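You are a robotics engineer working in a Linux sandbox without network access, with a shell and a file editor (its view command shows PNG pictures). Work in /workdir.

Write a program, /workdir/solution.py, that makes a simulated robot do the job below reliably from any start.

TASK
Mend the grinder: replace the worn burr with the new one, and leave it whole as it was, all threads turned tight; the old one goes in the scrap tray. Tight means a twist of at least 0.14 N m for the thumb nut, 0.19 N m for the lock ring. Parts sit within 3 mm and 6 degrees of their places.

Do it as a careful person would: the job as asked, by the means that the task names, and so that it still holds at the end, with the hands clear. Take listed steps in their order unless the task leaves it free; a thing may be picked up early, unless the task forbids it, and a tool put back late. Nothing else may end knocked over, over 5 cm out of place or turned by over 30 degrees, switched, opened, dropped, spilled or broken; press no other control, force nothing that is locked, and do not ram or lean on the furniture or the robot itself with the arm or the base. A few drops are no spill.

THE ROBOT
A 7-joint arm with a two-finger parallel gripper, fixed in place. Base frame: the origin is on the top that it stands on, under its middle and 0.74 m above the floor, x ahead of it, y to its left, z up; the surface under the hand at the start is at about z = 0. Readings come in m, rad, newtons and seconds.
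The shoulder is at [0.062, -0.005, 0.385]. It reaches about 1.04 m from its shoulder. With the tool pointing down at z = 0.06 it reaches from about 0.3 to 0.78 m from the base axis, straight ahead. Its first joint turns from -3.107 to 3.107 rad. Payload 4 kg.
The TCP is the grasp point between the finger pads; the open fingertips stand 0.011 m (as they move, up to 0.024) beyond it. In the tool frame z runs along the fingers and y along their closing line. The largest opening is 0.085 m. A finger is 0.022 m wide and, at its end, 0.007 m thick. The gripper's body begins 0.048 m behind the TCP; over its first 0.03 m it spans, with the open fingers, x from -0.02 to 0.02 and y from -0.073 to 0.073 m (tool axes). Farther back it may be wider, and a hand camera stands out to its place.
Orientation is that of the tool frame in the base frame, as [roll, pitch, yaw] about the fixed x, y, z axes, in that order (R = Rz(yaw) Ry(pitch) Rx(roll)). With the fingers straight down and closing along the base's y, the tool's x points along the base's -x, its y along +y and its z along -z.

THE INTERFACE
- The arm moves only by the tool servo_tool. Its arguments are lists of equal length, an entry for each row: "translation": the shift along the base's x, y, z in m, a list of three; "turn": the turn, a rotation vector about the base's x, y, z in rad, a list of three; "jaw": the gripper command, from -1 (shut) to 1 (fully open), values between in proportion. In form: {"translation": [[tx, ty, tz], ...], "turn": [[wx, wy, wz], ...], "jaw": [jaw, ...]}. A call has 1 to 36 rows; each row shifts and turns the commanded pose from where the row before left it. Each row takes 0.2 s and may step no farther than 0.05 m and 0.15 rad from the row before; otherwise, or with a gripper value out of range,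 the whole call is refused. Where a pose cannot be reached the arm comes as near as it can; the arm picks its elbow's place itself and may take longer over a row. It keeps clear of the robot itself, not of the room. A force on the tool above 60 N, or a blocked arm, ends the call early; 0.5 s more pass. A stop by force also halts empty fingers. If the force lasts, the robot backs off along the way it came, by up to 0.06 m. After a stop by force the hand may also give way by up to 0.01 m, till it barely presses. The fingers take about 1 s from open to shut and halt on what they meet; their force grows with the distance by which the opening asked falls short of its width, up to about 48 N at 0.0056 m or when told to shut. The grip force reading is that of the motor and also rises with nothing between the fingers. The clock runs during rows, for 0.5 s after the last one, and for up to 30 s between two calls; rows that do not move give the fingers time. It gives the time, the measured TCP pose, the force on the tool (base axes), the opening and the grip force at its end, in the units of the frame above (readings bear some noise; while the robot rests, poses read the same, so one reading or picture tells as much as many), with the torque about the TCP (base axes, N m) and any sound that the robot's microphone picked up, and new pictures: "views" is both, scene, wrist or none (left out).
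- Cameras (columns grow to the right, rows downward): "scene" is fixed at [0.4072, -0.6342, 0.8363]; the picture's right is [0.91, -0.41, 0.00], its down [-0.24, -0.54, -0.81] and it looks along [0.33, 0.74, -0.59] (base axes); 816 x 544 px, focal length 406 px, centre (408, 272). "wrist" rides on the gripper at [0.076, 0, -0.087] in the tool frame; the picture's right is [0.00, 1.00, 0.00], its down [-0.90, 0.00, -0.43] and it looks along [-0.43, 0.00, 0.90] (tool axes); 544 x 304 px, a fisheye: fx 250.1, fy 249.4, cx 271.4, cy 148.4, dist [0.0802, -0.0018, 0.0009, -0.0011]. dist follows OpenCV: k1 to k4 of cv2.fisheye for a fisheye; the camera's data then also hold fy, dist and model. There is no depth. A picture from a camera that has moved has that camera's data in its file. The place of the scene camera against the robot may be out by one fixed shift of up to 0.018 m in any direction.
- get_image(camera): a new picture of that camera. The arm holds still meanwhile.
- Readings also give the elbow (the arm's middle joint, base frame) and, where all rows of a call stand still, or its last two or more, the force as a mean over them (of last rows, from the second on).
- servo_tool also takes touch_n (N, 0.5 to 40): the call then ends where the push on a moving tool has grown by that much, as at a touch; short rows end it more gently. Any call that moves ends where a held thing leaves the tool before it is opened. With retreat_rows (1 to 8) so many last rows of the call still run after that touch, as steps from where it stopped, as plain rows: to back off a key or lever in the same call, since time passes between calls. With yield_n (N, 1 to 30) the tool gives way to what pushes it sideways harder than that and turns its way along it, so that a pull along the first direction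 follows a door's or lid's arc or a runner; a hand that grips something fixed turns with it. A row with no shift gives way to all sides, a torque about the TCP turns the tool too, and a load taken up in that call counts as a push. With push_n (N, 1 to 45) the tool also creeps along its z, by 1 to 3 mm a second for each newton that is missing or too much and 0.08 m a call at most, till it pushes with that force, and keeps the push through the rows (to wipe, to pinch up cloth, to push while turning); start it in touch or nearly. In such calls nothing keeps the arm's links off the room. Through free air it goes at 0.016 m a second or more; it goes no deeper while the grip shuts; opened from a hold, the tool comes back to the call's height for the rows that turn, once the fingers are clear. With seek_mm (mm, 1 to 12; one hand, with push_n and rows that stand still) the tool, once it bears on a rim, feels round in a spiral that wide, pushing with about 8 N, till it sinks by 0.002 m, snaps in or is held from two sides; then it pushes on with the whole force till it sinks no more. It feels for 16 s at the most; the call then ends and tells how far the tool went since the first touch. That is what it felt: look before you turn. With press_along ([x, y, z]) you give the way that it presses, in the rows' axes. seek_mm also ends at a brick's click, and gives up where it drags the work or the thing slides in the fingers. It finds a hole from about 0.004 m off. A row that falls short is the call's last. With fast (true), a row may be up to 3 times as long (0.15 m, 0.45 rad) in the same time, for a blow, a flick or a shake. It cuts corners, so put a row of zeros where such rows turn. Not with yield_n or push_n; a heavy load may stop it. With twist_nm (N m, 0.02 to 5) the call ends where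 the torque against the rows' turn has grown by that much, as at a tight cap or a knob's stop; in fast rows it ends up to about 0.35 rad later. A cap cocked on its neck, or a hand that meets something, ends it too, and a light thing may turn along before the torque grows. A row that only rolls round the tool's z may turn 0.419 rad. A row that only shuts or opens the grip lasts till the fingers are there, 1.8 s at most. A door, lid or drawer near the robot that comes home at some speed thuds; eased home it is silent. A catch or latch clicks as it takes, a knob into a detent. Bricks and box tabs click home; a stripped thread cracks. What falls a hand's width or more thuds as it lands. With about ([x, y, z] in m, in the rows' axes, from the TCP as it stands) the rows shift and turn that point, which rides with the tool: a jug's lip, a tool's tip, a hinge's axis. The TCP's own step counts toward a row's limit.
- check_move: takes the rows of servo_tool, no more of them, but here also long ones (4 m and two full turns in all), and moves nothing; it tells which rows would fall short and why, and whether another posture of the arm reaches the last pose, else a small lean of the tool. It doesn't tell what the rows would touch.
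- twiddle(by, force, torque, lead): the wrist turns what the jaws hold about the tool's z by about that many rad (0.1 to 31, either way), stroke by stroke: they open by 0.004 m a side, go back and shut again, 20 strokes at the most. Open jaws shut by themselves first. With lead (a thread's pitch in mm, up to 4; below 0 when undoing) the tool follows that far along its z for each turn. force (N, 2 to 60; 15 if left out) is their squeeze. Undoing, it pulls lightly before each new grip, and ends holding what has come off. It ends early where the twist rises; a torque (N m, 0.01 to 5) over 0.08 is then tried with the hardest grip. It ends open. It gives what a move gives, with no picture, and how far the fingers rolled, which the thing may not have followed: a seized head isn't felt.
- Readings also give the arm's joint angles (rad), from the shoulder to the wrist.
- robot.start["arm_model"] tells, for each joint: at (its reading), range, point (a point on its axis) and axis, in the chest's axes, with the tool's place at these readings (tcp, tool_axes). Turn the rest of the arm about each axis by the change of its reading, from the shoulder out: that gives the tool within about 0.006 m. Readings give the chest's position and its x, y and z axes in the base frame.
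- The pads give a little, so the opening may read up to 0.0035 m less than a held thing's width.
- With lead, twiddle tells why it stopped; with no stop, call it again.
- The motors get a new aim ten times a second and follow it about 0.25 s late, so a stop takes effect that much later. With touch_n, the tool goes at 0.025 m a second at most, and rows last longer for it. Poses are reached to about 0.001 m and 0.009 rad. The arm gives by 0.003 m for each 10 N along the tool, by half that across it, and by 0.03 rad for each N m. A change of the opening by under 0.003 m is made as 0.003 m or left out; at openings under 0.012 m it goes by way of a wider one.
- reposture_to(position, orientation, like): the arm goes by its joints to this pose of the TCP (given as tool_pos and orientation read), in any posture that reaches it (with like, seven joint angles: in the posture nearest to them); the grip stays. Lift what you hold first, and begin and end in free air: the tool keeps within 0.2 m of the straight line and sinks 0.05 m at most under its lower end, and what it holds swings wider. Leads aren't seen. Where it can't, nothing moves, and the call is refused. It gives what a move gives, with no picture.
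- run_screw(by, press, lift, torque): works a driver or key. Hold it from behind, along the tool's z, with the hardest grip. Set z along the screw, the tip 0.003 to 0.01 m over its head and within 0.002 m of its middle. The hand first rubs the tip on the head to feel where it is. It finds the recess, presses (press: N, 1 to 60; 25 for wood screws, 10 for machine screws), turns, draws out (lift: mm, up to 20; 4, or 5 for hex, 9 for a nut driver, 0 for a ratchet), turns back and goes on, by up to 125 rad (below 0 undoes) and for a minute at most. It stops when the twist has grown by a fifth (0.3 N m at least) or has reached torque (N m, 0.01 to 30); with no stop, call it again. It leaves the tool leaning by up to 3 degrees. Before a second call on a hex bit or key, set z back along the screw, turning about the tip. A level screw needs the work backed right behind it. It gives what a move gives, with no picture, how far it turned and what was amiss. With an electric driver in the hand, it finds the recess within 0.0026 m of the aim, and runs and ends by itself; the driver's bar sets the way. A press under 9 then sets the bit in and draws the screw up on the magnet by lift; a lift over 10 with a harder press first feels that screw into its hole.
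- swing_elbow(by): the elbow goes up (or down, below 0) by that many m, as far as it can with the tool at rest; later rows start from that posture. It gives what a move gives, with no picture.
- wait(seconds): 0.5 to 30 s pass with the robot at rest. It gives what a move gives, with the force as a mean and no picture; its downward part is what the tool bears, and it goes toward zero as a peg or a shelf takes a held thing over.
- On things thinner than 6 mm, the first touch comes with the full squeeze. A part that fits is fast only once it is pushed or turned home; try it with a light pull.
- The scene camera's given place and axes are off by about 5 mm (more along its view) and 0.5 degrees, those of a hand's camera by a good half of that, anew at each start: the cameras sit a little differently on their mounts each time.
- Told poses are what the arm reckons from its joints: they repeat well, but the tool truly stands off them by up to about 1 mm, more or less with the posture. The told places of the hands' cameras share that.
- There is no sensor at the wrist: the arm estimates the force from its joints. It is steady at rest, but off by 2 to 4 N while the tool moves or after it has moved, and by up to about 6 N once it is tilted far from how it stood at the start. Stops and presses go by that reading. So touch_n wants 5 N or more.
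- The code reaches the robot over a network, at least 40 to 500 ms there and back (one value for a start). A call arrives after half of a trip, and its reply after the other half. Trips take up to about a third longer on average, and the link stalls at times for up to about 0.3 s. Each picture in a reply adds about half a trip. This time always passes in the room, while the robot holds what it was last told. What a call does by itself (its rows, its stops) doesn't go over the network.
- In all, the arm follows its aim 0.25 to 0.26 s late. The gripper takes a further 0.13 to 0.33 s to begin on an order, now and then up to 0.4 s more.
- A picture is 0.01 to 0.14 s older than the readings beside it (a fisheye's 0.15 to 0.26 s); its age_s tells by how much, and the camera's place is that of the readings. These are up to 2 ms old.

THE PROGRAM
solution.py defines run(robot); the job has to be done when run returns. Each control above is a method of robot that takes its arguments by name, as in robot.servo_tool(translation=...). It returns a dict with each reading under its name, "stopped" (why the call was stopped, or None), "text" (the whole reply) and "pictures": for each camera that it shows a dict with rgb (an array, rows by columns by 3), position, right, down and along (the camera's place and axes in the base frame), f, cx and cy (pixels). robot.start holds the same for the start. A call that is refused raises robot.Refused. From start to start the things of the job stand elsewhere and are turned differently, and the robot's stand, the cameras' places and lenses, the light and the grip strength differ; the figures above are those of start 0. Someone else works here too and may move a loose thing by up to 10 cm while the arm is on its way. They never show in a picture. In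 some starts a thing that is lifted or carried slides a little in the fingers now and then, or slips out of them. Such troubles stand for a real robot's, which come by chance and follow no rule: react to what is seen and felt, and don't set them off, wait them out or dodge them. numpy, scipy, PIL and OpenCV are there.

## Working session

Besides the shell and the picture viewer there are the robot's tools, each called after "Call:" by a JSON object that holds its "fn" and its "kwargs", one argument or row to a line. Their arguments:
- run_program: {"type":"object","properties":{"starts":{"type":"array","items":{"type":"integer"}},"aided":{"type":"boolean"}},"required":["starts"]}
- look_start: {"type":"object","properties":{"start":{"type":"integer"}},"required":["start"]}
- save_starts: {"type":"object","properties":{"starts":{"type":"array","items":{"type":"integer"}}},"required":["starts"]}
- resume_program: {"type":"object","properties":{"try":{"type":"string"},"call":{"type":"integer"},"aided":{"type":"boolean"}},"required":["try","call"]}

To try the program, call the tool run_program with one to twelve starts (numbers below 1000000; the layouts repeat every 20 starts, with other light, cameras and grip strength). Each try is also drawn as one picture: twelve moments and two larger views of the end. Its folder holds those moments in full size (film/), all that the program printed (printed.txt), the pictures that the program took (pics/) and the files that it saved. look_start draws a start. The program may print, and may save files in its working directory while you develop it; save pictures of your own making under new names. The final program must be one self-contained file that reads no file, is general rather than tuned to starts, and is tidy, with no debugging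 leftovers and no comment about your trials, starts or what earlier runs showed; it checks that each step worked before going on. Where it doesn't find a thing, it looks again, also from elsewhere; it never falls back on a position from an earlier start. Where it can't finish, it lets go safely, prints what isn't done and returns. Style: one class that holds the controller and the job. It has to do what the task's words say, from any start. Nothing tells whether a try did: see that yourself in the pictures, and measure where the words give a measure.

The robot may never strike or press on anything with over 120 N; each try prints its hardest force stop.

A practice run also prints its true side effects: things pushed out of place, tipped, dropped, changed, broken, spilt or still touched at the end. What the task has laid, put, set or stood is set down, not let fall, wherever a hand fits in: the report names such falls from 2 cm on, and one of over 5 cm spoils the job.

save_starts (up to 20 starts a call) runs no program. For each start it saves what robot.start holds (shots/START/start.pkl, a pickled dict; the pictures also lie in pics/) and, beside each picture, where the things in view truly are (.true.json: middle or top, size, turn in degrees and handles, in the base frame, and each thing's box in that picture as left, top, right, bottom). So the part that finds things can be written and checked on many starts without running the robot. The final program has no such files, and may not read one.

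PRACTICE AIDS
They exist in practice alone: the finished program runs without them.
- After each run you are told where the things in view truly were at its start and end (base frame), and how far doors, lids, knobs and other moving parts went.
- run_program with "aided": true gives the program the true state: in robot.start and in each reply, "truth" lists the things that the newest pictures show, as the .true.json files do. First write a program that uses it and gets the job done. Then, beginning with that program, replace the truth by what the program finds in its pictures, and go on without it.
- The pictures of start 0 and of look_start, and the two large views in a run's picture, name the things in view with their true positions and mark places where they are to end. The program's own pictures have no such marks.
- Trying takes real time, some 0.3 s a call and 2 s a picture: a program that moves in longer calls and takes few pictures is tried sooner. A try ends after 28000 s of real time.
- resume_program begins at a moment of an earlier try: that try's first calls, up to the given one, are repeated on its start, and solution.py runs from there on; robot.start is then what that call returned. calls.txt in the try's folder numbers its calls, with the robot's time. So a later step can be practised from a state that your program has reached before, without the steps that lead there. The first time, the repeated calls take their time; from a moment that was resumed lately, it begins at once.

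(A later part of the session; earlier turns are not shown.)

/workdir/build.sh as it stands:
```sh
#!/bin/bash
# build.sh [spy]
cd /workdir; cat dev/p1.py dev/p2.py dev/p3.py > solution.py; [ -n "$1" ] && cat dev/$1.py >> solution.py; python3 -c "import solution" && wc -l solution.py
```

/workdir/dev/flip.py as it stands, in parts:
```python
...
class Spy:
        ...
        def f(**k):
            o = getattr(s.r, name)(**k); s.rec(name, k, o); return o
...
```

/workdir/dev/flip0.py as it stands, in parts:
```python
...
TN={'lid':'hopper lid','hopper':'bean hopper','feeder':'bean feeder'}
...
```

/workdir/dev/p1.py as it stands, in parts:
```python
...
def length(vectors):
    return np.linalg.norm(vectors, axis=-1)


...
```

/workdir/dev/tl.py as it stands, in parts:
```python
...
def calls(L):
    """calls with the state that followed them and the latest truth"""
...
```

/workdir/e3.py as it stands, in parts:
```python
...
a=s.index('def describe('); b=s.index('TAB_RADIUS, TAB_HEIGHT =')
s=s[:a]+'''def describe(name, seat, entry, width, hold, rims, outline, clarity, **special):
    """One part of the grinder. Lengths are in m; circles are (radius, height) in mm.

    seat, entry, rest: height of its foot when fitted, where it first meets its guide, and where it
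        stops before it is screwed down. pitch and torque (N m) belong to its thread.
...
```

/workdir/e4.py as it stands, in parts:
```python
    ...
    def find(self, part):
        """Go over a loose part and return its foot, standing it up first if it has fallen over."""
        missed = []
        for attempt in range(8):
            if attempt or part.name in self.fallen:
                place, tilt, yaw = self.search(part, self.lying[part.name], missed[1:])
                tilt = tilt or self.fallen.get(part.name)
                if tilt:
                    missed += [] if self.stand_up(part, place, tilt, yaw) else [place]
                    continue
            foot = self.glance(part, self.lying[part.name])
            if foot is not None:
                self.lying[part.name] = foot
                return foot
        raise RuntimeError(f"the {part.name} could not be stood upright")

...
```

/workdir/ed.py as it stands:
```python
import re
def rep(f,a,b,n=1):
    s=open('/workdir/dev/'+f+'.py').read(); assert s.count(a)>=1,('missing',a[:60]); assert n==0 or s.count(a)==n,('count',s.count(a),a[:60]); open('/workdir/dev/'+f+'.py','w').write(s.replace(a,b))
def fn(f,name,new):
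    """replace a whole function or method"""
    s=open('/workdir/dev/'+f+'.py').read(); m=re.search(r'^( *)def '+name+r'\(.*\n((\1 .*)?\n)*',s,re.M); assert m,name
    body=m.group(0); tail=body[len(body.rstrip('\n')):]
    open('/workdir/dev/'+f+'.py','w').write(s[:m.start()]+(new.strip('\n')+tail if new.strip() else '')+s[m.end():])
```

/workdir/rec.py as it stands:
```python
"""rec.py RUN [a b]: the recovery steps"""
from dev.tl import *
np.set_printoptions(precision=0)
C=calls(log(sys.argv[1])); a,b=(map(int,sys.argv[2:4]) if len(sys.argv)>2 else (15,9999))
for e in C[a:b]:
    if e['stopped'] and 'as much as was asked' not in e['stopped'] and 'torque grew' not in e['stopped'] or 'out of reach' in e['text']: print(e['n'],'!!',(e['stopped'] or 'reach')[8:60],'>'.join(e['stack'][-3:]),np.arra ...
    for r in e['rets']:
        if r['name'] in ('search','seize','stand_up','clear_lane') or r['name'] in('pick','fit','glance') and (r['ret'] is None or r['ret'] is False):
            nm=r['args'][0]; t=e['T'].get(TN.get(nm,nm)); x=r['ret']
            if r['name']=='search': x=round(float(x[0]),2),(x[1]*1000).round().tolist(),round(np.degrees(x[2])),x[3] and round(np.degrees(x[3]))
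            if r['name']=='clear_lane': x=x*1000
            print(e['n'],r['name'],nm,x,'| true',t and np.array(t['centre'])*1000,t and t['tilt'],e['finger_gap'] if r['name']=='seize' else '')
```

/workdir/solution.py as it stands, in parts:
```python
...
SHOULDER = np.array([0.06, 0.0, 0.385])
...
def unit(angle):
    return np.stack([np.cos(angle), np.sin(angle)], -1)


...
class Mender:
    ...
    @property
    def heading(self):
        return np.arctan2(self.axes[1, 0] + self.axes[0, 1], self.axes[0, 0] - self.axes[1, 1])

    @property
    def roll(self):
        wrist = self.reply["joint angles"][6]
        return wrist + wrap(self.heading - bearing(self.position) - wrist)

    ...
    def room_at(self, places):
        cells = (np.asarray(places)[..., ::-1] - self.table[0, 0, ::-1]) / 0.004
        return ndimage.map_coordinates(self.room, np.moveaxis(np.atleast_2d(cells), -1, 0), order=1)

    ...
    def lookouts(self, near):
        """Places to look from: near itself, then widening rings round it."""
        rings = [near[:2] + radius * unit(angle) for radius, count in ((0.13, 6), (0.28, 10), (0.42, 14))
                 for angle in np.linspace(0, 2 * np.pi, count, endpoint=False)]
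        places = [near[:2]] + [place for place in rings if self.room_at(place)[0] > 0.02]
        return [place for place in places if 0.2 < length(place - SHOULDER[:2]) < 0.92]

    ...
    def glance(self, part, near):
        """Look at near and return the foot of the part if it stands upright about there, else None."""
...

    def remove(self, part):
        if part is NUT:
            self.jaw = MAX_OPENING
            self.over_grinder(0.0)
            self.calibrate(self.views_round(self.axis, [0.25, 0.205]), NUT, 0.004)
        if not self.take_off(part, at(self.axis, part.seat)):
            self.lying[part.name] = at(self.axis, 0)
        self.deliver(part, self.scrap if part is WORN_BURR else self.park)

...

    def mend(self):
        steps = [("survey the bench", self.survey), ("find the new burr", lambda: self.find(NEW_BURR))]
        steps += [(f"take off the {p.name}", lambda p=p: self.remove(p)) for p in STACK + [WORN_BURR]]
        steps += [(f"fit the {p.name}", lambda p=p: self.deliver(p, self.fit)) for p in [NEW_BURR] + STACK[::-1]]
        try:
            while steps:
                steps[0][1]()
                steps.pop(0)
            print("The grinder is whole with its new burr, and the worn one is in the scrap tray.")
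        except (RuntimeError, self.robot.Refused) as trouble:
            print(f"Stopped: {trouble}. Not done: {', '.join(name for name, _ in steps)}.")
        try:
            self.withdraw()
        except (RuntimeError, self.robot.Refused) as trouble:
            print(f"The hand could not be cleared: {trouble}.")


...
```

Call:
{"fn": "run_program", "kwargs": {
  "starts": [219,220,228,232],
  "aided": true
}}

```text
start 219: the program ran to its end; ended at 2207 s after 998 calls; force stops 0; side effects: none; picture: runs/028_start219/film.png
truly, at the start (base frame, m): new burr middle [0.495, -0.652, 0.013], turned 112.0 degrees; lock ring middle [0.205, -0.587, 0.153], turned 135.0 degrees; bean hopper middle [0.205, -0.587, 0.192], turned 135.0 degrees; hopper lid middle [0.205, -0.587, 0.23], turned 135.0 degrees; scrap tray top [-0.005, -0.525, 0.004], turned 158.0 degrees; scrap tray middle [-0.005, -0.525, 0.013], turned 158.0 degrees
truly, at the end (base frame, m): lock ring middle [0.205, -0.587, 0.153], turned -121.0 degrees; bean hopper middle [0.205, -0.587, 0.192], turned 134.0 degrees; hopper lid middle [0.205, -0.587, 0.23], turned 133.0 degrees; worn burr middle [-0.007, -0.528, 0.017], turned 85.0 degrees; scrap tray top [-0.005, -0.525, 0.004], turned 158.0 degrees; scrap tray middle [-0.005, -0.525, 0.013], turned 158.0 degrees
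304 new burr 180; 453 thumb nut 180; 763 ring burr 180; 974 lid 0; The grinder is whole with its new burr, and the worn one is in the scrap tray.

start 220: the program ran to its end; ended at 2323 s after 995 calls; force stops 0; side effects: none; picture: runs/028_start220/film.png
truly, at the start (base frame, m): new burr middle [0.38, -0.059, 0.013], turned 11.0 degrees; lock ring middle [0.39, 0.12, 0.153], turned 0.0 degrees; bean hopper middle [0.39, 0.12, 0.192], turned 0.0 degrees; hopper lid middle [0.39, 0.12, 0.23], turned 0.0 degrees; scrap tray top [0.679, 0.204, 0.004], turned -6.0 degrees
truly, at the end (base frame, m): lock ring middle [0.39, 0.12, 0.153], turned 98.0 degrees; bean hopper middle [0.39, 0.12, 0.192], turned 0.0 degrees; hopper lid middle [0.39, 0.12, 0.23], turned -79.0 degrees; worn burr middle [0.678, 0.203, 0.017], turned 16.0 degrees; scrap tray top [0.679, 0.204, 0.004], turned -6.0 degrees; scrap tray middle [0.679, 0.204, 0.013], turned -6.0 degrees
318 new burr 180; 467 thumb nut 180; 763 ring burr 180; 971 lid 0; The grinder is whole with its new burr, and the worn one is in the scrap tray.

start 228: the program ran to its end; ended at 1967 s after 938 calls; force stops 0; side effects: none; picture: runs/028_start228/film.png
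truly, at the start (base frame, m): new burr middle [0.357, 0.26, 0.013], turned 81.0 degrees; lock ring middle [0.49, 0.12, 0.153], turned 0.0 degrees; bean hopper middle [0.49, 0.12, 0.192], turned 0.0 degrees; hopper lid middle [0.49, 0.12, 0.23], turned 0.0 degrees; scrap tray top [0.744, 0.262, 0.004], turned -20.0 degrees; leaflet middle [0.087, 0.371, 0.133], turned -9.0 degrees
truly, at the end (base frame, m): lock ring middle [0.49, 0.12, 0.153], turned 121.0 degrees; bean hopper middle [0.49, 0.12, 0.192], turned 1.0 degrees; hopper lid middle [0.489, 0.119, 0.23], turned 87.0 degrees; worn burr middle [0.741, 0.263, 0.017], turned 20.0 degrees; scrap tray top [0.744, 0.262, 0.004], turned -20.0 degrees; scrap tray middle [0.744, 0.262, 0.013], turned -20.0 degrees
306 new burr 0; 354 feeder 0; 414 thumb nut 90; 653 ring burr 100; 914 lid 0; The grinder is whole with its new burr, and the worn one is in the scrap tray.

start 232: the program ran to its end; ended at 2411 s after 1079 calls; force stops 0; side effects: none; picture: runs/028_start232/film.png
truly, at the start (base frame, m): new burr middle [0.366, 0.088, 0.013], turned -98.0 degrees; lock ring middle [0.49, 0.12, 0.153], turned 0.0 degrees; bean hopper middle [0.49, 0.12, 0.192], turned 0.0 degrees; hopper lid middle [0.49, 0.12, 0.23], turned 0.0 degrees; scrap tray top [0.712, 0.282, 0.004], turned -6.0 degrees
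truly, at the end (base frame, m): lock ring middle [0.49, 0.12, 0.153], turned 126.0 degrees; bean hopper middle [0.49, 0.12, 0.192], turned 0.0 degrees; hopper lid middle [0.489, 0.12, 0.23], turned 90.0 degrees; worn burr middle [0.709, 0.284, 0.017], turned 21.0 degrees; scrap tray top [0.712, 0.282, 0.004], turned -6.0 degrees; scrap tray middle [0.712, 0.282, 0.013], turned -6.0 degrees
342 new burr 102; 575 feeder 0; 632 thumb nut 90; 865 ring burr 100; 1055 lid 0; The grinder is whole with its new burr, and the worn one is in the scrap tray.
```

```bash
cd /workdir; for i in 1 2 3; do cp dev/p$i.py keep/p${i}_028.py; done; cat > seat.py <<'E'
"""true state of the inner parts when last seen after fitting"""
from dev.tl import *
for run in sys.argv[1:]:
    C=calls(log(run)); T=C[-1]['T']; print(run[4:],*['%s f%.0f t%d'%(n[:9],T[n]['foot_top_z'][0]*1000,T[n]['tilt'])+(' y%.0f'%T[n]['yaw'] if n=='ring burr' else '')+';' for n in ('new burr','bean feeder','thumb nut','ring burr','lock ring','bean hopper','hopper lid') if n in T])
E
R=$(ls runs | grep -E '^028_start[0-9]+$'); python3 seat.py $R; python3 diag.py $R; python3 rec.py 028_start232 340 560 | cut -c1-150
```

```text
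start219 new burr f134 t0; bean feed f160 t0; thumb nut f169 t0; ring burr f132 t0 y135; lock ring f135 t0; bean hopp f162 t0; hopper li f216 t0;
start220 new burr f134 t0; bean feed f160 t0; thumb nut f169 t0; ring burr f132 t0 y0; lock ring f135 t0; bean hopp f162 t0; hopper li f216 t0;
start228 new burr f134 t0; bean feed f160 t0; thumb nut f169 t0; ring burr f132 t0 y0; lock ring f135 t0; bean hopp f162 t0; hopper li f216 t0;
start232 new burr f134 t0; bean feed f160 t0; thumb nut f169 t0; ring burr f132 t0 y0; lock ring f135 t0; bean hopp f162 t0; hopper li f216 t0;
start219 Fmax 18@283 set_jaw | 302:stand_up new burr, 314:search new burr, 351:stand_up new burr, 362:search new burr, 451:stand_up thumb nut, 463:search thumb nut, 484:fit thumb nut F, 503:search thumb nut, 541:stand_up thumb nut, 552:search thumb nut, T8-, T8, 761:stand_up ring burr, 773:search ring burr, 778:pick ring burr F, 790:search ring burr, 827:stand_up ring burr, 838:search ring burr, T7, 972:stand_up lid
start220 Fmax 15@284 set_jaw | 316:stand_up new burr, 328:search new burr, 365:stand_up new burr, 376:search new burr, 465:stand_up thumb nut, 477:search thumb nut, 498:fit thumb nut F, 517:search thumb nut, 524:stand_up thumb nut, 538:search thumb nut, 576:stand_up thumb nut, 587:search thumb nut, T7, 761:stand_up ring burr, 773:search ring burr, 778:pick ring burr F, 790:search ring burr, 827:stand_up ring burr, 838:search ring burr, T6, 969:stand_up lid
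start228 Fmax 11@911 set_jaw | 304:stand_up new burr, 318:search new burr, 352:stand_up feeder, 412:stand_up thumb nut, 424:search thumb nut, 451:stand_up thumb nut, 462:search thumb nut, T8-, T3, 651:stand_up ring burr, 663:search ring burr, 673:!the held thing left th@travel, 674:stand_up ring burr, 688:search ring burr, 693:pick ring burr F, 705:search ring burr, 742:stand_up ring burr, 753:search ring burr, T8-, T7, 912:stand_up lid
start232 Fmax 10@319 set_jaw | 340:stand_up new burr, 499:search new burr, 528:stand_up new burr, 539:search new burr, 573:stand_up feeder, 630:stand_up thumb nut, 642:search thumb nut, 669:stand_up thumb nut, 680:search thumb nut, T8-, T3, 863:stand_up ring burr, 875:search ring burr, 902:stand_up ring burr, 913:search ring burr, T11, 1053:stand_up lid
340 stand_up new burr True | true [566. -89.  13.] 102 
499 search new burr (1.23, [567.0, -90.0], 102, 170) | true [566. -89.  13.] 102 
499 clear_lane new burr [572. -90.] | true [566. -89.  13.] 102 
508 seize new burr True | true [565. -90.  53.] 102 0.03
521 seize new burr True | true [570. -90.  53.] 102 0.03
528 stand_up new burr True | true [566. -90.  13.] 0 
539 search new burr (1.33, [568.0, -90.0], 0, None) | true [566. -90.  13.] 0 
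```

```bash
cd /workdir && ./build.sh spy
```

```text
1316 solution.py
```

Call:
{"fn": "run_program", "kwargs": {
  "starts": [240,241,242,243,244,245,250,251,254,257,259,239],
  "aided": true
}}

```text
start 240: the program ran to its end; ended at 1300 s after 598 calls; force stops 0; side effects: none; picture: runs/029_start240/film.png
truly, at the start (base frame, m): new burr middle [0.38, -0.059, 0.013], turned 11.0 degrees; lock ring middle [0.39, 0.12, 0.153], turned 0.0 degrees; bean hopper middle [0.39, 0.12, 0.192], turned 0.0 degrees; hopper lid middle [0.39, 0.12, 0.23], turned 0.0 degrees; scrap tray top [0.679, 0.204, 0.004], turned -6.0 degrees
truly, at the end (base frame, m): lock ring middle [0.39, 0.12, 0.153], turned 107.0 degrees; bean hopper middle [0.39, 0.12, 0.192], turned 0.0 degrees; hopper lid middle [0.39, 0.12, 0.23], turned -1.0 degrees; worn burr middle [0.678, 0.204, 0.017], turned 16.0 degrees; scrap tray top [0.679, 0.204, 0.004], turned -6.0 degrees; scrap tray middle [0.679, 0.204, 0.013], turned -6.0 degrees
The grinder is whole with its new burr, and the worn one is in the scrap tray.

start 241: the program ran to its end; ended at 1287 s after 643 calls; force stops 0; side effects: none; picture: runs/029_start241/film.png
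truly, at the start (base frame, m): new burr middle [0.256, 0.14, 0.013], turned 137.0 degrees; lock ring middle [0.44, 0.17, 0.153], turned 0.0 degrees; bean hopper middle [0.44, 0.17, 0.192], turned 0.0 degrees; hopper lid middle [0.44, 0.17, 0.23], turned 0.0 degrees; scrap tray top [0.622, 0.147, 0.004], turned -35.0 degrees
truly, at the end (base frame, m): lock ring middle [0.44, 0.17, 0.153], turned 105.0 degrees; bean hopper middle [0.44, 0.17, 0.192], turned 0.0 degrees; hopper lid middle [0.44, 0.17, 0.23], turned 0.0 degrees; worn burr middle [0.621, 0.145, 0.017], turned 13.0 degrees; scrap tray top [0.622, 0.147, 0.004], turned -35.0 degrees; scrap tray middle [0.622, 0.147, 0.013], turned -35.0 degrees
The grinder is whole with its new burr, and the worn one is in the scrap tray.

start 242: the program ran to its end; ended at 1307 s after 680 calls; force stops 0; side effects: none; picture: runs/029_start242/film.png
truly, at the start (base frame, m): new burr middle [0.46, 0.164, 0.013], turned -57.0 degrees; lock ring middle [0.44, 0.27, 0.153], turned 0.0 degrees; bean hopper middle [0.44, 0.27, 0.192], turned 0.0 degrees; hopper lid middle [0.44, 0.27, 0.23], turned 0.0 degrees; scrap tray top [0.604, 0.43, 0.004], turned 28.0 degrees
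truly, at the end (base frame, m): lock ring middle [0.44, 0.27, 0.153], turned 111.0 degrees; bean hopper middle [0.441, 0.27, 0.192], turned 0.0 degrees; hopper lid middle [0.44, 0.27, 0.23], turned 0.0 degrees; worn burr middle [0.604, 0.43, 0.017], turned 41.0 degrees; scrap tray top [0.604, 0.43, 0.004], turned 28.0 degrees; scrap tray middle [0.604, 0.43, 0.013], turned 28.0 degrees
The grinder is whole with its new burr, and the worn one is in the scrap tray.

start 243: the program ran to its end; ended at 1173 s after 635 calls; force stops 0; side effects: none; picture: runs/029_start243/film.png
truly, at the start (base frame, m): new burr middle [0.377, 0.083, 0.013], turned -110.0 degrees; lock ring middle [0.34, 0.22, 0.153], turned 0.0 degrees; bean hopper middle [0.34, 0.22, 0.192], turned 0.0 degrees; hopper lid middle [0.34, 0.22, 0.23], turned 0.0 degrees; scrap tray top [0.573, 0.205, 0.004], turned 32.0 degrees
truly, at the end (base frame, m): lock ring middle [0.34, 0.22, 0.153], turned 107.0 degrees; bean hopper middle [0.34, 0.22, 0.192], turned -1.0 degrees; hopper lid middle [0.34, 0.22, 0.23], turned 0.0 degrees; worn burr middle [0.573, 0.207, 0.017], turned 26.0 degrees; scrap tray top [0.573, 0.205, 0.004], turned 32.0 degrees; scrap tray middle [0.573, 0.205, 0.013], turned 32.0 degrees
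The grinder is whole with its new burr, and the worn one is in the scrap tray.

start 244: the program ran to its end; ended at 1048 s after 576 calls; force stops 0; side effects: none; picture: runs/029_start244/film.png
truly, at the start (base frame, m): new burr middle [0.404, 0.096, 0.013], turned -132.0 degrees; lock ring middle [0.502, -0.12, 0.153], turned -45.0 degrees; bean hopper middle [0.502, -0.12, 0.192], turned -45.0 degrees; hopper lid middle [0.502, -0.12, 0.23], turned -45.0 degrees; scrap tray top [0.726, -0.323, 0.004], turned -37.0 degrees
truly, at the end (base frame, m): lock ring middle [0.502, -0.12, 0.153], turned 61.0 degrees; bean hopper middle [0.502, -0.12, 0.192], turned -45.0 degrees; hopper lid middle [0.502, -0.12, 0.23], turned -46.0 degrees; worn burr middle [0.724, -0.324, 0.017], turned -26.0 degrees; scrap tray top [0.726, -0.323, 0.004], turned -37.0 degrees; scrap tray middle [0.726, -0.323, 0.013], turned -37.0 degrees
The grinder is whole with its new burr, and the worn one is in the scrap tray.

start 245: the program ran to its end; ended at 1308 s after 688 calls; force stops 0; side effects: none; picture: runs/029_start245/film.png
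truly, at the start (base frame, m): new burr middle [0.1, -0.239, 0.013], turned 124.0 degrees; lock ring middle [0.17, -0.39, 0.153], turned -90.0 degrees; bean hopper middle [0.17, -0.39, 0.192], turned -90.0 degrees; hopper lid middle [0.17, -0.39, 0.23], turned -90.0 degrees; scrap tray top [0.337, -0.61, 0.004], turned -127.0 degrees
truly, at the end (base frame, m): lock ring middle [0.17, -0.39, 0.153], turned 148.0 degrees; bean hopper middle [0.17, -0.39, 0.192], turned -90.0 degrees; hopper lid middle [0.17, -0.39, 0.23], turned -90.0 degrees; worn burr middle [0.338, -0.611, 0.017], turned -70.0 degrees; scrap tray top [0.337, -0.61, 0.004], turned -127.0 degrees; scrap tray middle [0.337, -0.61, 0.013], turned -127.0 degrees
The grinder is whole with its new burr, and the worn one is in the scrap tray.

start 250: the program ran to its end; ended at 1100 s after 593 calls; force stops 0; side effects: none; picture: runs/029_start250/film.png
truly, at the start (base frame, m): new burr middle [0.014, 0.696, 0.013], turned 81.0 degrees; lock ring middle [0.22, 0.51, 0.153], turned -90.0 degrees; bean hopper middle [0.22, 0.51, 0.192], turned -90.0 degrees; hopper lid middle [0.22, 0.51, 0.23], turned -90.0 degrees; scrap tray top [0.343, 0.364, 0.004], turned -75.0 degrees; scrap tray middle [0.343, 0.364, 0.013], turned -75.0 degrees
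truly, at the end (base frame, m): lock ring middle [0.22, 0.51, 0.153], turned 10.0 degrees; bean hopper middle [0.22, 0.51, 0.192], turned -92.0 degrees; hopper lid middle [0.22, 0.51, 0.23], turned -90.0 degrees; worn burr middle [0.343, 0.367, 0.017], turned -126.0 degrees; scrap tray top [0.343, 0.364, 0.004], turned -75.0 degrees; scrap tray middle [0.343, 0.364, 0.013], turned -75.0 degrees
The grinder is whole with its new burr, and the worn one is in the scrap tray.

start 251: the program ran to its end; ended at 2525 s after 887 calls; force stops 0; side effects: burr feeder on the floor; picture: runs/029_start251/film.png
truly, at the start (base frame, m): new burr middle [0.262, 0.193, 0.013], turned -31.0 degrees; lock ring middle [0.39, 0.27, 0.153], turned 0.0 degrees; bean hopper middle [0.39, 0.27, 0.192], turned 0.0 degrees; hopper lid middle [0.39, 0.27, 0.23], turned 0.0 degrees; scrap tray top [0.547, 0.271, 0.004], turned -8.0 degrees
truly, at the end (base frame, m): new burr middle [0.262, 0.193, 0.013], turned -31.0 degrees; thumb nut middle [0.575, 0.382, 0.006], turned -21.0 degrees; ring burr middle [0.623, 0.146, 0.014], turned 15.0 degrees; lock ring middle [0.05, 0.33, 0.018], turned 123.0 degrees; bean hopper middle [0.51, 0.13, 0.03], turned 19.0 degrees; hopper lid middle [0.391, 0.102, 0.014], turned 21.0 degrees; worn burr middle [0.39, 0.27, 0.147], turned 0.0 degrees; scrap tray top [0.547, 0.271, 0.004], turned -8.0 degrees; scrap tray middle [0.547, 0.271, 0.013], turned -8.0 degrees
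Stopped: the feeder was not found on the table. Not done: take off the feeder, take off the worn burr, fit the new burr, fit the feeder, fit the thumb nut, fit the ring burr, fit the lock ring, fit the hopper, fit the lid.

start 254: the program ran to its end; ended at 1092 s after 590 calls; force stops 0; side effects: none; picture: runs/029_start254/film.png
truly, at the start (base frame, m): new burr middle [0.678, 0.33, 0.013], turned -87.0 degrees; lock ring middle [0.445, 0.134, 0.153], turned -135.0 degrees; bean hopper middle [0.445, 0.134, 0.192], turned -135.0 degrees; hopper lid middle [0.445, 0.134, 0.23], turned -135.0 degrees; scrap tray top [0.365, -0.182, 0.004], turned -149.0 degrees
truly, at the end (base frame, m): lock ring middle [0.445, 0.134, 0.153], turned -37.0 degrees; bean hopper middle [0.446, 0.135, 0.192], turned -135.0 degrees; hopper lid middle [0.446, 0.135, 0.23], turned -135.0 degrees; worn burr middle [0.365, -0.185, 0.017], turned 150.0 degrees; scrap tray top [0.365, -0.182, 0.004], turned -149.0 degrees
The grinder is whole with its new burr, and the worn one is in the scrap tray.

start 257: the program ran to its end; ended at 1282 s after 585 calls; force stops 0; side effects: none; picture: runs/029_start257/film.png
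truly, at the start (base frame, m): new burr middle [0.066, -0.268, 0.013], turned -172.0 degrees; lock ring middle [0.12, -0.44, 0.153], turned -90.0 degrees; bean hopper middle [0.12, -0.44, 0.192], turned -90.0 degrees; hopper lid middle [0.12, -0.44, 0.23], turned -90.0 degrees; scrap tray top [0.263, -0.732, 0.004], turned -71.0 degrees
truly, at the end (base frame, m): lock ring middle [0.12, -0.44, 0.153], turned 153.0 degrees; bean hopper middle [0.12, -0.44, 0.192], turned -90.0 degrees; hopper lid middle [0.12, -0.44, 0.23], turned -90.0 degrees; worn burr middle [0.263, -0.728, 0.017], turned -76.0 degrees; scrap tray top [0.263, -0.732, 0.004], turned -71.0 degrees
The grinder is whole with its new burr, and the worn one is in the scrap tray.

start 259: the program ran to its end; ended at 1239 s after 620 calls; force stops 0; side effects: none; picture: runs/029_start259/film.png
truly, at the start (base frame, m): new burr middle [0.495, -0.652, 0.013], turned 112.0 degrees; lock ring middle [0.205, -0.587, 0.153], turned 135.0 degrees; bean hopper middle [0.205, -0.587, 0.192], turned 135.0 degrees; hopper lid middle [0.205, -0.587, 0.23], turned 135.0 degrees; scrap tray top [-0.005, -0.525, 0.004], turned 158.0 degrees
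truly, at the end (base frame, m): lock ring middle [0.205, -0.587, 0.153], turned -126.0 degrees; bean hopper middle [0.205, -0.587, 0.192], turned 135.0 degrees; hopper lid middle [0.205, -0.587, 0.23], turned 135.0 degrees; worn burr middle [-0.008, -0.527, 0.017], turned 83.0 degrees; scrap tray top [-0.005, -0.525, 0.004], turned 158.0 degrees; scrap tray middle [-0.005, -0.525, 0.013], turned 158.0 degrees
The grinder is whole with its new burr, and the worn one is in the scrap tray.

start 239: the program ran to its end; ended at 1213 s after 630 calls; force stops 0; side effects: none; picture: runs/029_start239/film.png
truly, at the start (base frame, m): new burr middle [0.495, -0.652, 0.013], turned 112.0 degrees; lock ring middle [0.205, -0.587, 0.153], turned 135.0 degrees; bean hopper middle [0.205, -0.587, 0.192], turned 135.0 degrees; hopper lid middle [0.205, -0.587, 0.23], turned 135.0 degrees; scrap tray top [-0.005, -0.525, 0.004], turned 158.0 degrees
truly, at the end (base frame, m): lock ring middle [0.205, -0.587, 0.153], turned -120.0 degrees; bean hopper middle [0.205, -0.587, 0.192], turned 134.0 degrees; hopper lid middle [0.205, -0.587, 0.23], turned 100.0 degrees; worn burr middle [-0.007, -0.527, 0.017], turned 82.0 degrees; scrap tray top [-0.005, -0.525, 0.004], turned 158.0 degrees; scrap tray middle [-0.005, -0.525, 0.013], turned 158.0 degrees
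The grinder is whole with its new burr, and the worn one is in the scrap tray.
```

```bash
cd /workdir; python3 diag.py $(ls runs | grep -E '^029_start[0-9]+$') | cut -c1-330; cat > slips.py <<'E'
"""every slip: where the hand was, how fast it went, where the part ended"""
from dev.tl import *
for run in sys.argv[1:]:
    C=calls(log(run)); held=None
    for e in C:
        if e['stopped'] and 'left the tool' in e['stopped'] and held and 'stroke' not in e['stack']:
            nm=TN.get(held,held); t=next((f['now'][nm] for f in C[e['n']+3:] if nm in f['now']),None); tr=np.array(e['args']['translation'])
            print(run[2:],e['n'],held,e['stack'][-1],'z%.2f'%e['tool_pos'][2],'v%.2f'%(length(tr[:,:2]).max()*5),'axis %.2f'%length(np.array(e['tool_pos'][:2])-e['st']['axis']),'-> d %.2f f%.3f tilt %d'%(length(np.array(t['centre'][:2])-e['tool_pos'][:2]),t['foot_top_z'][0],t['tilt']) if t else 'gone')
        for r in e['rets']: held=r['held']
E
python3 slips.py $(ls runs | grep -E '^0(19|20|26|27|29)_start[0-9]+$')
```

```text
start239 Fmax 5@33 set_jaw | 271:fit new burr F, T8-, T3, T5, 602:pick lid F
start240 Fmax 6@126 stroke | T4, T8-, T3
start241 Fmax 6@602 shift | 266:pick new burr F, 280:fit new burr F, T8-, T3, T3, 616:insert hopper x2
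start242 Fmax 8@174 stroke | T8-, T4, T8-, T8-, T3
start243 Fmax 7@57 stroke | T8-, T3, 465:pick ring burr F, T8-, T4
start244 Fmax 5@99 shift | T3, T4
start245 Fmax 4@64 stroke | 87:!the held thing left th@rise, 87:park lock ring F, 91:on_grinder lock ring, 295:fit new burr F, 311:!the held thing left th@shift, 311:pick new burr F, 323:search new burr, T3, 532:search lock ring, 535:pick lock ring F, 549:search lock ring, T12
start250 Fmax 5@69 stroke | T3, T10
start251 Fmax 6@527 look | 238:!the held thing left th@travel, 239:park feeder F, 250:close_on feeder F, 252:on_grinder feeder None, 483:search feeder, 526:touch@seize, 527:stand_up feeder, 657:search feeder, 666:stand_up feeder
start254 Fmax 6@499 screw_down | T9, T3
start257 Fmax 6@143 stroke | T4, T4
start259 Fmax 6@70 stroke | 269:fit new burr F, T9, T7
9_start23 412 lock ring rise z0.24 v0.00 axis 0.25 -> d 0.08 f0.000 tilt 0
9_start26 287 thumb nut shift z0.06 v0.00 axis 0.24 -> d 0.00 f0.000 tilt 0
9_start29 214 feeder travel z0.33 v0.10 axis 0.27 -> d 0.17 f0.000 tilt 0
9_start29 241 worn burr shift z0.19 v0.00 axis 0.00 -> d 0.00 f0.134 tilt 0
9_start29 252 worn burr shift z0.23 v0.00 axis 0.00 -> d 0.00 f0.134 tilt 0
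9_start32 97 ring burr shift z0.16 v0.00 axis 0.19 -> d 0.02 f0.000 tilt 0
9_start32 249 worn burr rise z0.31 v0.00 axis 0.00 -> d 0.00 f0.134 tilt 0
9_start34 228 worn burr shift z0.20 v0.00 axis 0.00 -> d 0.00 f0.134 tilt 0
9_start36 501 lock ring rise z0.17 v0.00 axis 0.19 -> d 0.02 f0.000 tilt 0
0_start23 393 ring burr shift z0.07 v0.00 axis 0.25 -> d 0.00 f0.000 tilt 0
0_start36 396 ring burr rise z0.33 v0.00 axis 0.24 gone
0_start37 286 thumb nut shift z0.06 v0.00 axis 0.25 -> d 0.00 f0.000 tilt 0
0_start42 248 new burr rise z0.32 v0.00 axis 0.11 gone
0_start47 21 lid travel z0.33 v0.09 axis 0.17 gone
0_start59 202 thumb nut park z0.12 v0.00 axis 0.26 -> d 0.04 f0.000 tilt 180
6_start202 467 ring burr ease_down z0.20 v0.00 axis 0.00 -> d 0.00 f0.145 tilt 0
6_start205 227 worn burr shift z0.19 v0.00 axis 0.00 -> d 0.00 f0.134 tilt 0
7_start213 314 feeder travel z0.24 v0.07 axis 0.22 -> d 0.02 f0.000 tilt 0
7_start217 21 lid travel z0.30 v0.09 axis 0.17 -> d 0.02 f0.000 tilt 0
7_start217 109 lock ring rise z0.25 v0.00 axis 0.00 -> d 0.00 f0.139 tilt 0
7_start217 293 worn burr travel z0.26 v0.13 axis 0.16 -> d 0.06 f-0.008 tilt 102
7_start226 270 new burr rise z0.24 v0.00 axis 0.11 -> d 0.03 f0.000 tilt 0
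7_start229 267 new burr shift z0.07 v0.00 axis 0.17 -> d 0.00 f0.000 tilt 0
9_start245 87 lock ring rise z0.25 v0.00 axis 0.00 -> d 0.00 f0.139 tilt 0
9_start245 311 new burr shift z0.07 v0.00 axis 0.25 -> d 0.00 f0.000 tilt 0
9_start251 238 feeder travel z0.24 v0.12 axis 0.11 gone
```

```bash
cd /workdir && cat t3.py; python3 t3.py $(ls runs | grep -E '^029_start[0-9]+$') | cut -c1-200; python3 seat.py $(ls runs | grep -E '^0(26|27|29)_start[0-9]+$') | sed 's/^start[0-9]* //' | sort | uniq -c
```

```text
from dev.tl import *
for run in sys.argv[1:]:
    C=calls(log(run)); out=[]
    for e in C:
        if e['stack'][-1:]==['tighten']:
            nm='thumb nut' if e['finger_gap']<.03 else 'lock ring'
            out.append('%d:%.0f'%(e['T'][nm]['yaw'],100*(e['moment'][2]-C[e['n']+1]['moment'][2]))); g=e['grip_force']
        for r in e['rets']:
            if r['name']=='tighten': print(run[4:],nm[:5],'%.0fN'%g,r['ret'],*out); out=[]
start239 thumb 36N False -18:2 -21:2 -24:-3 -27:-1 -30:0 -32:2 -35:-1 -38:0
start239 thumb 36N True -174:26 -175:28 -177:31
start239 lock  17N True -114:28 -116:-4 -119:6 -120:36 -120:46
start240 thumb 41N True 55:19 54:33 52:39 52:36
start240 lock  23N False 136:3 133:5 130:-1 128:9 125:14 122:10 120:21 117:1
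start240 lock  23N True 107:32 107:36 107:29
start241 thumb 38N False 156:4 153:1 150:3 147:1 144:1 141:1 138:2 136:2
start241 thumb 38N True 49:23 49:35 48:27
start241 lock  19N True 105:30 105:46 105:38
start242 thumb 42N False -164:1 -167:1 -170:0 -173:3 -176:8 -179:1 178:2 176:1
start242 thumb 41N True 57:14 55:27 53:25 52:35
start242 lock  20N False 133:3 130:4 128:4 125:2 122:4 119:2 117:2 114:1
start242 lock  20N False -164:4 -167:4 -169:-2 -172:-2 -175:5 -178:1 179:2 176:4
start242 lock  20N True 115:28 113:30 111:31
start243 thumb 36N False 151:2 148:2 145:1 142:1 140:4 137:2 134:-2 131:3
start243 thumb 36N True 50:32 49:32 49:28
start243 lock  17N False 134:6 131:2 128:8 125:12 123:4 120:18 118:16 115:12
start243 lock  17N True 113:12 112:30 110:35 107:37
start244 thumb 38N True 0:29 0:35 -1:36
start244 lock  18N True 63:1 61:36 61:34 61:33
start245 thumb 38N True -32:24 -34:25 -36:32
start245 lock  18N True 162:26 159:1 157:6 154:6 151:0 148:10 148:53 148:40 148:21 148:26 148:18 148:30
start250 thumb 44N True -33:24 -34:42 -34:33
start250 lock  17N True 18:1 15:4 12:6 10:15 10:26 10:45 10:49 10:24 10:26 10:31
start254 thumb 43N True -83:11 -83:20 -84:18 -84:19 -84:10 -84:7 -84:14 -84:23 -85:32
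start254 lock  24N True -37:48 -37:47 -37:46
start257 thumb 42N True -40:19 -41:26 -41:30 -42:31
start257 lock  20N True 154:-4 152:57 153:50 153:36
start259 thumb 37N True -176:24 -176:25 -177:17 -177:11 -177:12 -177:12 -177:18 -177:19 -178:28
start259 lock  18N True -123:3 -126:-3 -126:34 -126:33 -126:23 -126:15 -126:59
      1 new burr f0 t0; bean feed f2 t89; thumb nut f0 t0; ring burr f0 t0 y15; lock ring f0 t0; bean hopp f0 t0; hopper li f0 t0;
      1 new burr f0 t0; lock ring f135 t0; bean hopp f162 t0; hopper li f216 t0;
      2 new burr f134 t0; bean feed f160 t0; thumb nut f169 t0; ring burr f132 t0 y-135; lock ring f135 t0; bean hopp f162 t0; hopper li f216 t0;
      2 new burr f134 t0; bean feed f160 t0; thumb nut f169 t0; ring burr f132 t0 y-45; lock ring f135 t0; bean hopp f162 t0; hopper li f216 t0;
      2 new burr f134 t0; bean feed f160 t0; thumb nut f169 t0; ring burr f132 t0 y-89; lock ring f135 t0; bean hopp f162 t0; hopper li f216 t0;
      4 new burr f134 t0; bean feed f160 t0; thumb nut f169 t0; ring burr f132 t0 y-90; lock ring f135 t0; bean hopp f162 t0; hopper li f216 t0;
     13 new burr f134 t0; bean feed f160 t0; thumb nut f169 t0; ring burr f132 t0 y0; lock ring f135 t0; bean hopp f162 t0; hopper li f216 t0;
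      1 new burr f134 t0; bean feed f160 t0; thumb nut f169 t0; ring burr f132 t0 y135; lock ring f135 t0; bean hopp f162 t0; hopper li f216 t0;
      1 new burr f134 t0; bean feed f160 t0; thumb nut f169 t0; ring burr f132 t0 y136; lock ring f135 t0; bean hopp f162 t0; hopper li f216 t0;
      9 new burr f134 t0; bean feed f160 t0; thumb nut f169 t0; ring burr f132 t0 y1; lock ring f135 t0; bean hopp f162 t0; hopper li f216 t0;
```

```bash
cd /workdir && ./build.sh && cat > lint.py <<'E'
import ast,re,collections
s=open('solution.py').read(); t=ast.parse(s)
print('long',[i+1 for i,l in enumerate(s.split('\n')) if len(l)>120 or l!=l.rstrip()])
loads=collections.Counter(n.id if isinstance(n,ast.Name) else n.attr for n in ast.walk(t) if isinstance(n,(ast.Name,ast.Attribute)) and isinstance(n.ctx,ast.Load))
print('unused defs',[n.name for n in ast.walk(t) if isinstance(n,ast.FunctionDef) and not loads[n.name]])
print('unused names',{n.id if isinstance(n,ast.Name) else n.attr for n in ast.walk(t) if isinstance(n,(ast.Name,ast.Attribute)) and isinstance(n.ctx,ast.Store)}-set(k for k in loads if loads[k]))
for f in ast.walk(t):
    if isinstance(f,ast.FunctionDef):
        L={n.id for n in ast.walk(f) if isinstance(n,ast.Name) and isinstance(n.ctx,ast.Load)}
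        S={n.id for n in ast.walk(f) if isinstance(n,ast.Name) and isinstance(n.ctx,ast.Store)}|{a.arg for a in f.args.args}
        if S-L-{'_'}: print(f.name,S-L-{'_'})
print('no doc',[f.name for f in ast.walk(t) if isinstance(f,ast.FunctionDef) and not ast.get_docstring(f)])
E
python3 lint.py; sed -n '/# Parts on the table/,/def close_on/p' solution.py
```

```text
1283 solution.py
long []
unused defs ['run', '__init__']
unused names {'_'}
no doc ['wrap', 'unit', 'length', 'ramp', 'grid', 'box_corners', 'part_corners', 'bearing', 'make_view', 'project', 'pixel_size', 'redness', 'edge_match', 'yellowness', 'is_wood', 'run', '__init__', 'heading', 'roll', 'move', 'shift', 'look', 'set_jaw', 'rise', 'from_tray', 'room_at', 'remove', 'mend', 'misses']
    # Parts on the table

    def lookouts(self, near):
        """Places to look from: near itself, then widening rings round it."""
        rings = [near[:2] + radius * unit(angle) for radius, count in ((0.13, 6), (0.28, 10), (0.42, 14))
                 for angle in np.linspace(0, 2 * np.pi, count, endpoint=False)]
        places = [near[:2]] + [place for place in rings if self.room_at(place)[0] > 0.02]
        return [place for place in places if 0.2 < length(place - SHOULDER[:2]) < 0.92]

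    def vantage(self, place):
        """The point nearest to a place at which the upright hand is free to turn."""
        in_reach = np.abs(length(self.table - SHOULDER[:2]) - 0.47) < 0.2
        free = self.table[in_reach & (self.room > 0.11) & (self.from_grinder(self.table) > 0.055)]
        if not len(free):
            raise RuntimeError("there is no room on the table")
        return free[length(free - place[:2]).argmin()]

    def perch(self, place, roll):
        """Look down at a place from its vantage point, with open fingers."""
        above, self.jaw = at(self.vantage(place), SEARCH_HEIGHT), MAX_OPENING
        if length(above - self.position) < 0.015:
            self.follow(self.sweep(above, roll), look=True)
            return
        twisted = np.any(np.abs(self.reply["joint angles"])[[2, 4]] > [1.6, 1.3])
        if twisted or self.room_at([point[:2] for point, _ in self.sweep(above, roll)]).min() < 0.1:
            self.over_grinder(0.0)
        if twisted:
            self.reposture(self.aim, 0.0)
        self.travel(above, roll, look=True)

    def feel_to(self, position, axes):
        """Turn the hand, then go by touch to a pose near the table and look. Returns why it stopped, or None."""
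        return self.move(self.aim, axes) or self.move(position, step=0.005, look=True, touch_n=8)

    def spot(self, part, near, half, least):
        """The foot of the part if the newest picture shows it, that clear at least, within half of near."""
        places, scores = rim_scores(self.view, near, half, part.rims)
        others = [foot for name, foot in self.lying.items() if name != part.name]
        for place, _ in peaks(places, scores, least * part.clarity, 0.01, 6):
            if self.from_grinder(place) > -0.03 and all(length(place - other[:2]) > 0.025 for other in others):
                foot = fit_rims(self.view, at(place, near[2]), part.rims)
                if half < 0.02 or has_face(self.view, foot, part):
                    return foot
        return None

    def glance(self, part, near):
        """Look at near and return the foot of the part if it stands upright about there, else None."""
        self.perch(near, self.best_roll(near))
        if length(near[:2] - self.aim[:2]) > 0.03:
            toward, _ = Rotation.align_vectors([near - self.aim], [self.aim_axes[:, 2]])
            self.move(self.aim, Rotation.from_rotvec(toward.as_rotvec() / 2).as_matrix() @ self.aim_axes, look=True)
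        foot = self.spot(part, near, 0.012, 0.7)
        return self.spot(part, near, 0.13, 0.78) if foot is None else foot

    def inspect(self, part, place, half):
        """Look at a place from three sides. Returns the likeliest fits of the part within half of it, best first."""
        self.perch(place, 0.0)
        views, tiles = self.views_round(self.aim, [SEARCH_HEIGHT]), grid(place, half, 0.04).reshape(-1, 2)
        others = [foot[:2] for name, foot in self.lying.items() if name != part.name] + [self.axis]
        fits = [fit for fit in (standing_fit(views, part, tile) for tile in tiles)
                if fit.score > 0.9 and length(fit.place - others).min() > 0.04]
        if not any(fit.score > 1.1 for fit in fits):
            views = [masked(view, self.solids(part)) for view in views]
            fits += [fit for fit in (lying_fit(views, part, tile) for tile in tiles)
                     if fit.score > 0.82 and self.from_tray(fit.place) > 0.008]
        return sorted((fit for fit in fits if self.room_at(fit.place)[0] > 0.01), key=lambda fit: -fit.score)[:3]

    def search(self, part, near, ignored):
        """Look farther and farther round near till the part clearly shows in some posture. Returns its best fit."""
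        best, checked = NO_FIT, list(ignored)
        for lookout in self.lookouts(near):
            for guess in self.inspect(part, lookout, 0.08):
                if all(length(guess.place - place) > 0.025 for place in checked):
                    checked.append(guess.place)
                    best = max([best] + self.inspect(part, guess.place, 0.0), key=lambda fit: fit.score)
                    if best.score > (1.15 if best.yaw is None or part.radius > 0.02 else 1.3):
                        return best
        if best.score < 1:
            raise RuntimeError(f"the {part.name} was not found on the table")
        return best

    def find(self, part):
        """Go to a loose part and return its foot, standing it up first if it has fallen over."""
        foot, missed = None if part.name in self.fallen else self.glance(part, self.lying[part.name]), []
        for _ in range(8):
            if foot is not None:
                self.lying[part.name] = foot
                return foot
            _, place, tilt, yaw = self.search(part, self.lying[part.name], missed[1:])
            self.lying[part.name] = at(place, 0)
            tilt = tilt or self.fallen.get(part.name)
            if not tilt:
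                foot = self.glance(part, at(place, 0))
                foot = at(place, 0) if foot is None else foot
            elif not self.stand_up(part, place, tilt, yaw):
                missed.append(place)
        raise RuntimeError(f"the {part.name} could not be stood upright")

    def clear_lane(self, part):
        """Free a strip of table that points away from the base, for the hand to lean in; returns where to turn."""
        outward = unit(np.radians(np.arange(-150, 150)))
        lanes = SHOULDER[:2] + outward[:, None] * (TURNING_RADIUS + np.linspace(-0.3, 0.1, 11))[:, None]
        margin = np.min([self.from_grinder(lanes).min(1) - 0.075, self.room_at(lanes[:, 2:]).min(1) - 0.085,
                         self.from_tray(lanes[:, 5:]).min(1) - 0.05], 0)
        in_the_way = [(other, length(lanes[:, 4:] - self.lying[other.name][:2]).min(1) < other.radius + 0.07)
                      for other in STACK + [NEW_BURR] if other is not part and other.name in self.lying]
        best = np.argmax(np.minimum(200 * margin, 5 * margin) - sum(blocks for _, blocks in in_the_way))
        if margin[best] < -0.025:
            raise RuntimeError(f"there is no room to turn the {part.name} over")
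        self.cluttered += list(lanes[best, 4:])
        for other, blocks in in_the_way:
            if blocks[best]:
                self.deliver(other, self.park)
        self.cluttered = [place for place in self.cluttered if length(lanes[best] - place).min() > 0]
        return SHOULDER[:2] + TURNING_RADIUS * outward[best]

    def seize(self, part, middle, axes):
        """Come down on a part that is not upright, take it across its middle and lift it. False on a miss."""
        reach = 0.024 - np.clip(min(part.radius, part.height / 2) - 0.0075, 0, 0.012)
        grip = at(middle, max(middle[2], 0.0085)) - reach * axes[:, 2]
        self.jaw = opening = min(2 * part.radius + 0.03, MAX_OPENING)
        grip[2] = max(grip[2], -np.min(np.vstack(finger_solids(opening)) @ axes[2]))
        if self.feel_to(grip + UP * 0.07, axes) or self.feel_to(grip, axes):
            return False
        self.set_jaw(part.squeeze)
        if self.gap < max(part.radius * 1.3, self.jaw + 0.0015):
            self.set_jaw(opening)
            return False
        self.held = SimpleNamespace(**dict(vars(part), width=self.gap, opening=opening))
        self.grasp, self.upright = (at(middle, 0) - self.position) @ self.axes, UP @ self.axes
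        self.shift(UP * 0.04, 0.008)
        return self.holding()

    def stand_up(self, part, place, tilt, yaw):
        """Take a fallen part to a clear place and right it there by quarter turns. False if it could not be taken."""
        station = self.clear_lane(part)
        roll = self.best_roll(place, yaw, insist=100)
        self.perch(place, roll)
        if not self.seize(part, at(place, middle_height(part, tilt)), self.grip_axes(at(place, 0.06), roll)):
            return False
        leans = TURNING_LEANS[::1 if yaw is None or np.cos(yaw - self.heading) > 0 else -1]
        self.fallen[part.name] = 0.0
        if self.travel(at(station, 0.12), 0.0, look=True) and self.set_down(self.held, at(station, 0)):
            for angle in [tilt] if tilt < np.pi else [tilt, np.radians(part.tilts[0])]:
                before, after = (tool_axes(station, 0.0, lean) for lean in leans)
                if not self.seize(part, at(station, middle_height(part, angle)), before):
                    break
                arm = (self.foot + UP * middle_height(part, angle) - self.position) @ before
                self.move(self.aim + (before - after) @ arm, after, step=0.001)
                if self.holding():
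                    self.shift(-UP * 0.07, 0.002, touch_n=6)
                self.release(self.held or part)
            self.move(at(station, 0.12), step=0.015)
            self.move(at(station, TRAVEL_HEIGHT), tool_axes(station, 0.0, 0.0), 0.015)
            self.reposture(at(station, TRAVEL_HEIGHT), 0.0)
        return True

    def close_on(self, part, foot):
```

```bash
cd /workdir && cat > e13.py <<'E'
from ed import *
fn('p3','lookouts','''    def lookouts(self, near):
        """Places to look at: near itself, then widening rings round it as far as they are on the table and in reach."""
        rings = [near[:2] + radius * unit(angle) for radius, count in ((0.13, 6), (0.28, 10), (0.42, 14))
                 for angle in np.linspace(0, 2 * np.pi, count, endpoint=False)]
        return [near[:2]] + [place for place in rings
                             if self.room_at(place)[0] > 0.02 and length(place - SHOULDER[:2]) < 0.92]
''')
rep('p3','''        foot, missed = None if part.name in self.fallen else self.glance(part, self.lying[part.name]), []
''','''        missed = []
        foot = None if part.name in self.fallen else self.glance(part, self.lying[part.name])
''')
rep('p3','''            if blocks[best]:
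''','''            if blocks[best] and self.glance(other, self.lying[other.name]) is not None:
''')
rep('p3','''    def remove(self, part):
''','''    def remove(self, part):
        """Take a part off the grinder and put it away. The bared nut first gives the axis more finely."""
''')
rep('p3','''    def mend(self):
''','''    def mend(self):
        """Do the steps in their order, tell what is left undone, and clear the hand."""
''')
rep('p2','''    def heading(self):
''','''    def heading(self):
        """The direction, seen from above, in which the camera stands out from the hand."""
''')
rep('p2','''    def roll(self):
''','''    def roll(self):
        """The heading against the line from the base, counted on with the wrist joint."""
''')
E
python3 e13.py; ./build.sh; python3 lint.py | head -3; grep -n -i -E "open\(|pickle|truth|trial|debug|print\(" solution.py; cp solution.py keep/v030.py; for i in 1 2 3; do cp dev/p$i.py keep/p${i}_030.py; done
```

```text
1288 solution.py
long []
unused defs ['run', '__init__']
unused names {'_'}
1278:            print("The grinder is whole with its new burr, and the worn one is in the scrap tray.")
1280:            print(f"Stopped: {trouble}. Not done: {', '.join(name for name, _ in steps)}.")
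1284:            print(f"The hand could not be cleared: {trouble}.")
```

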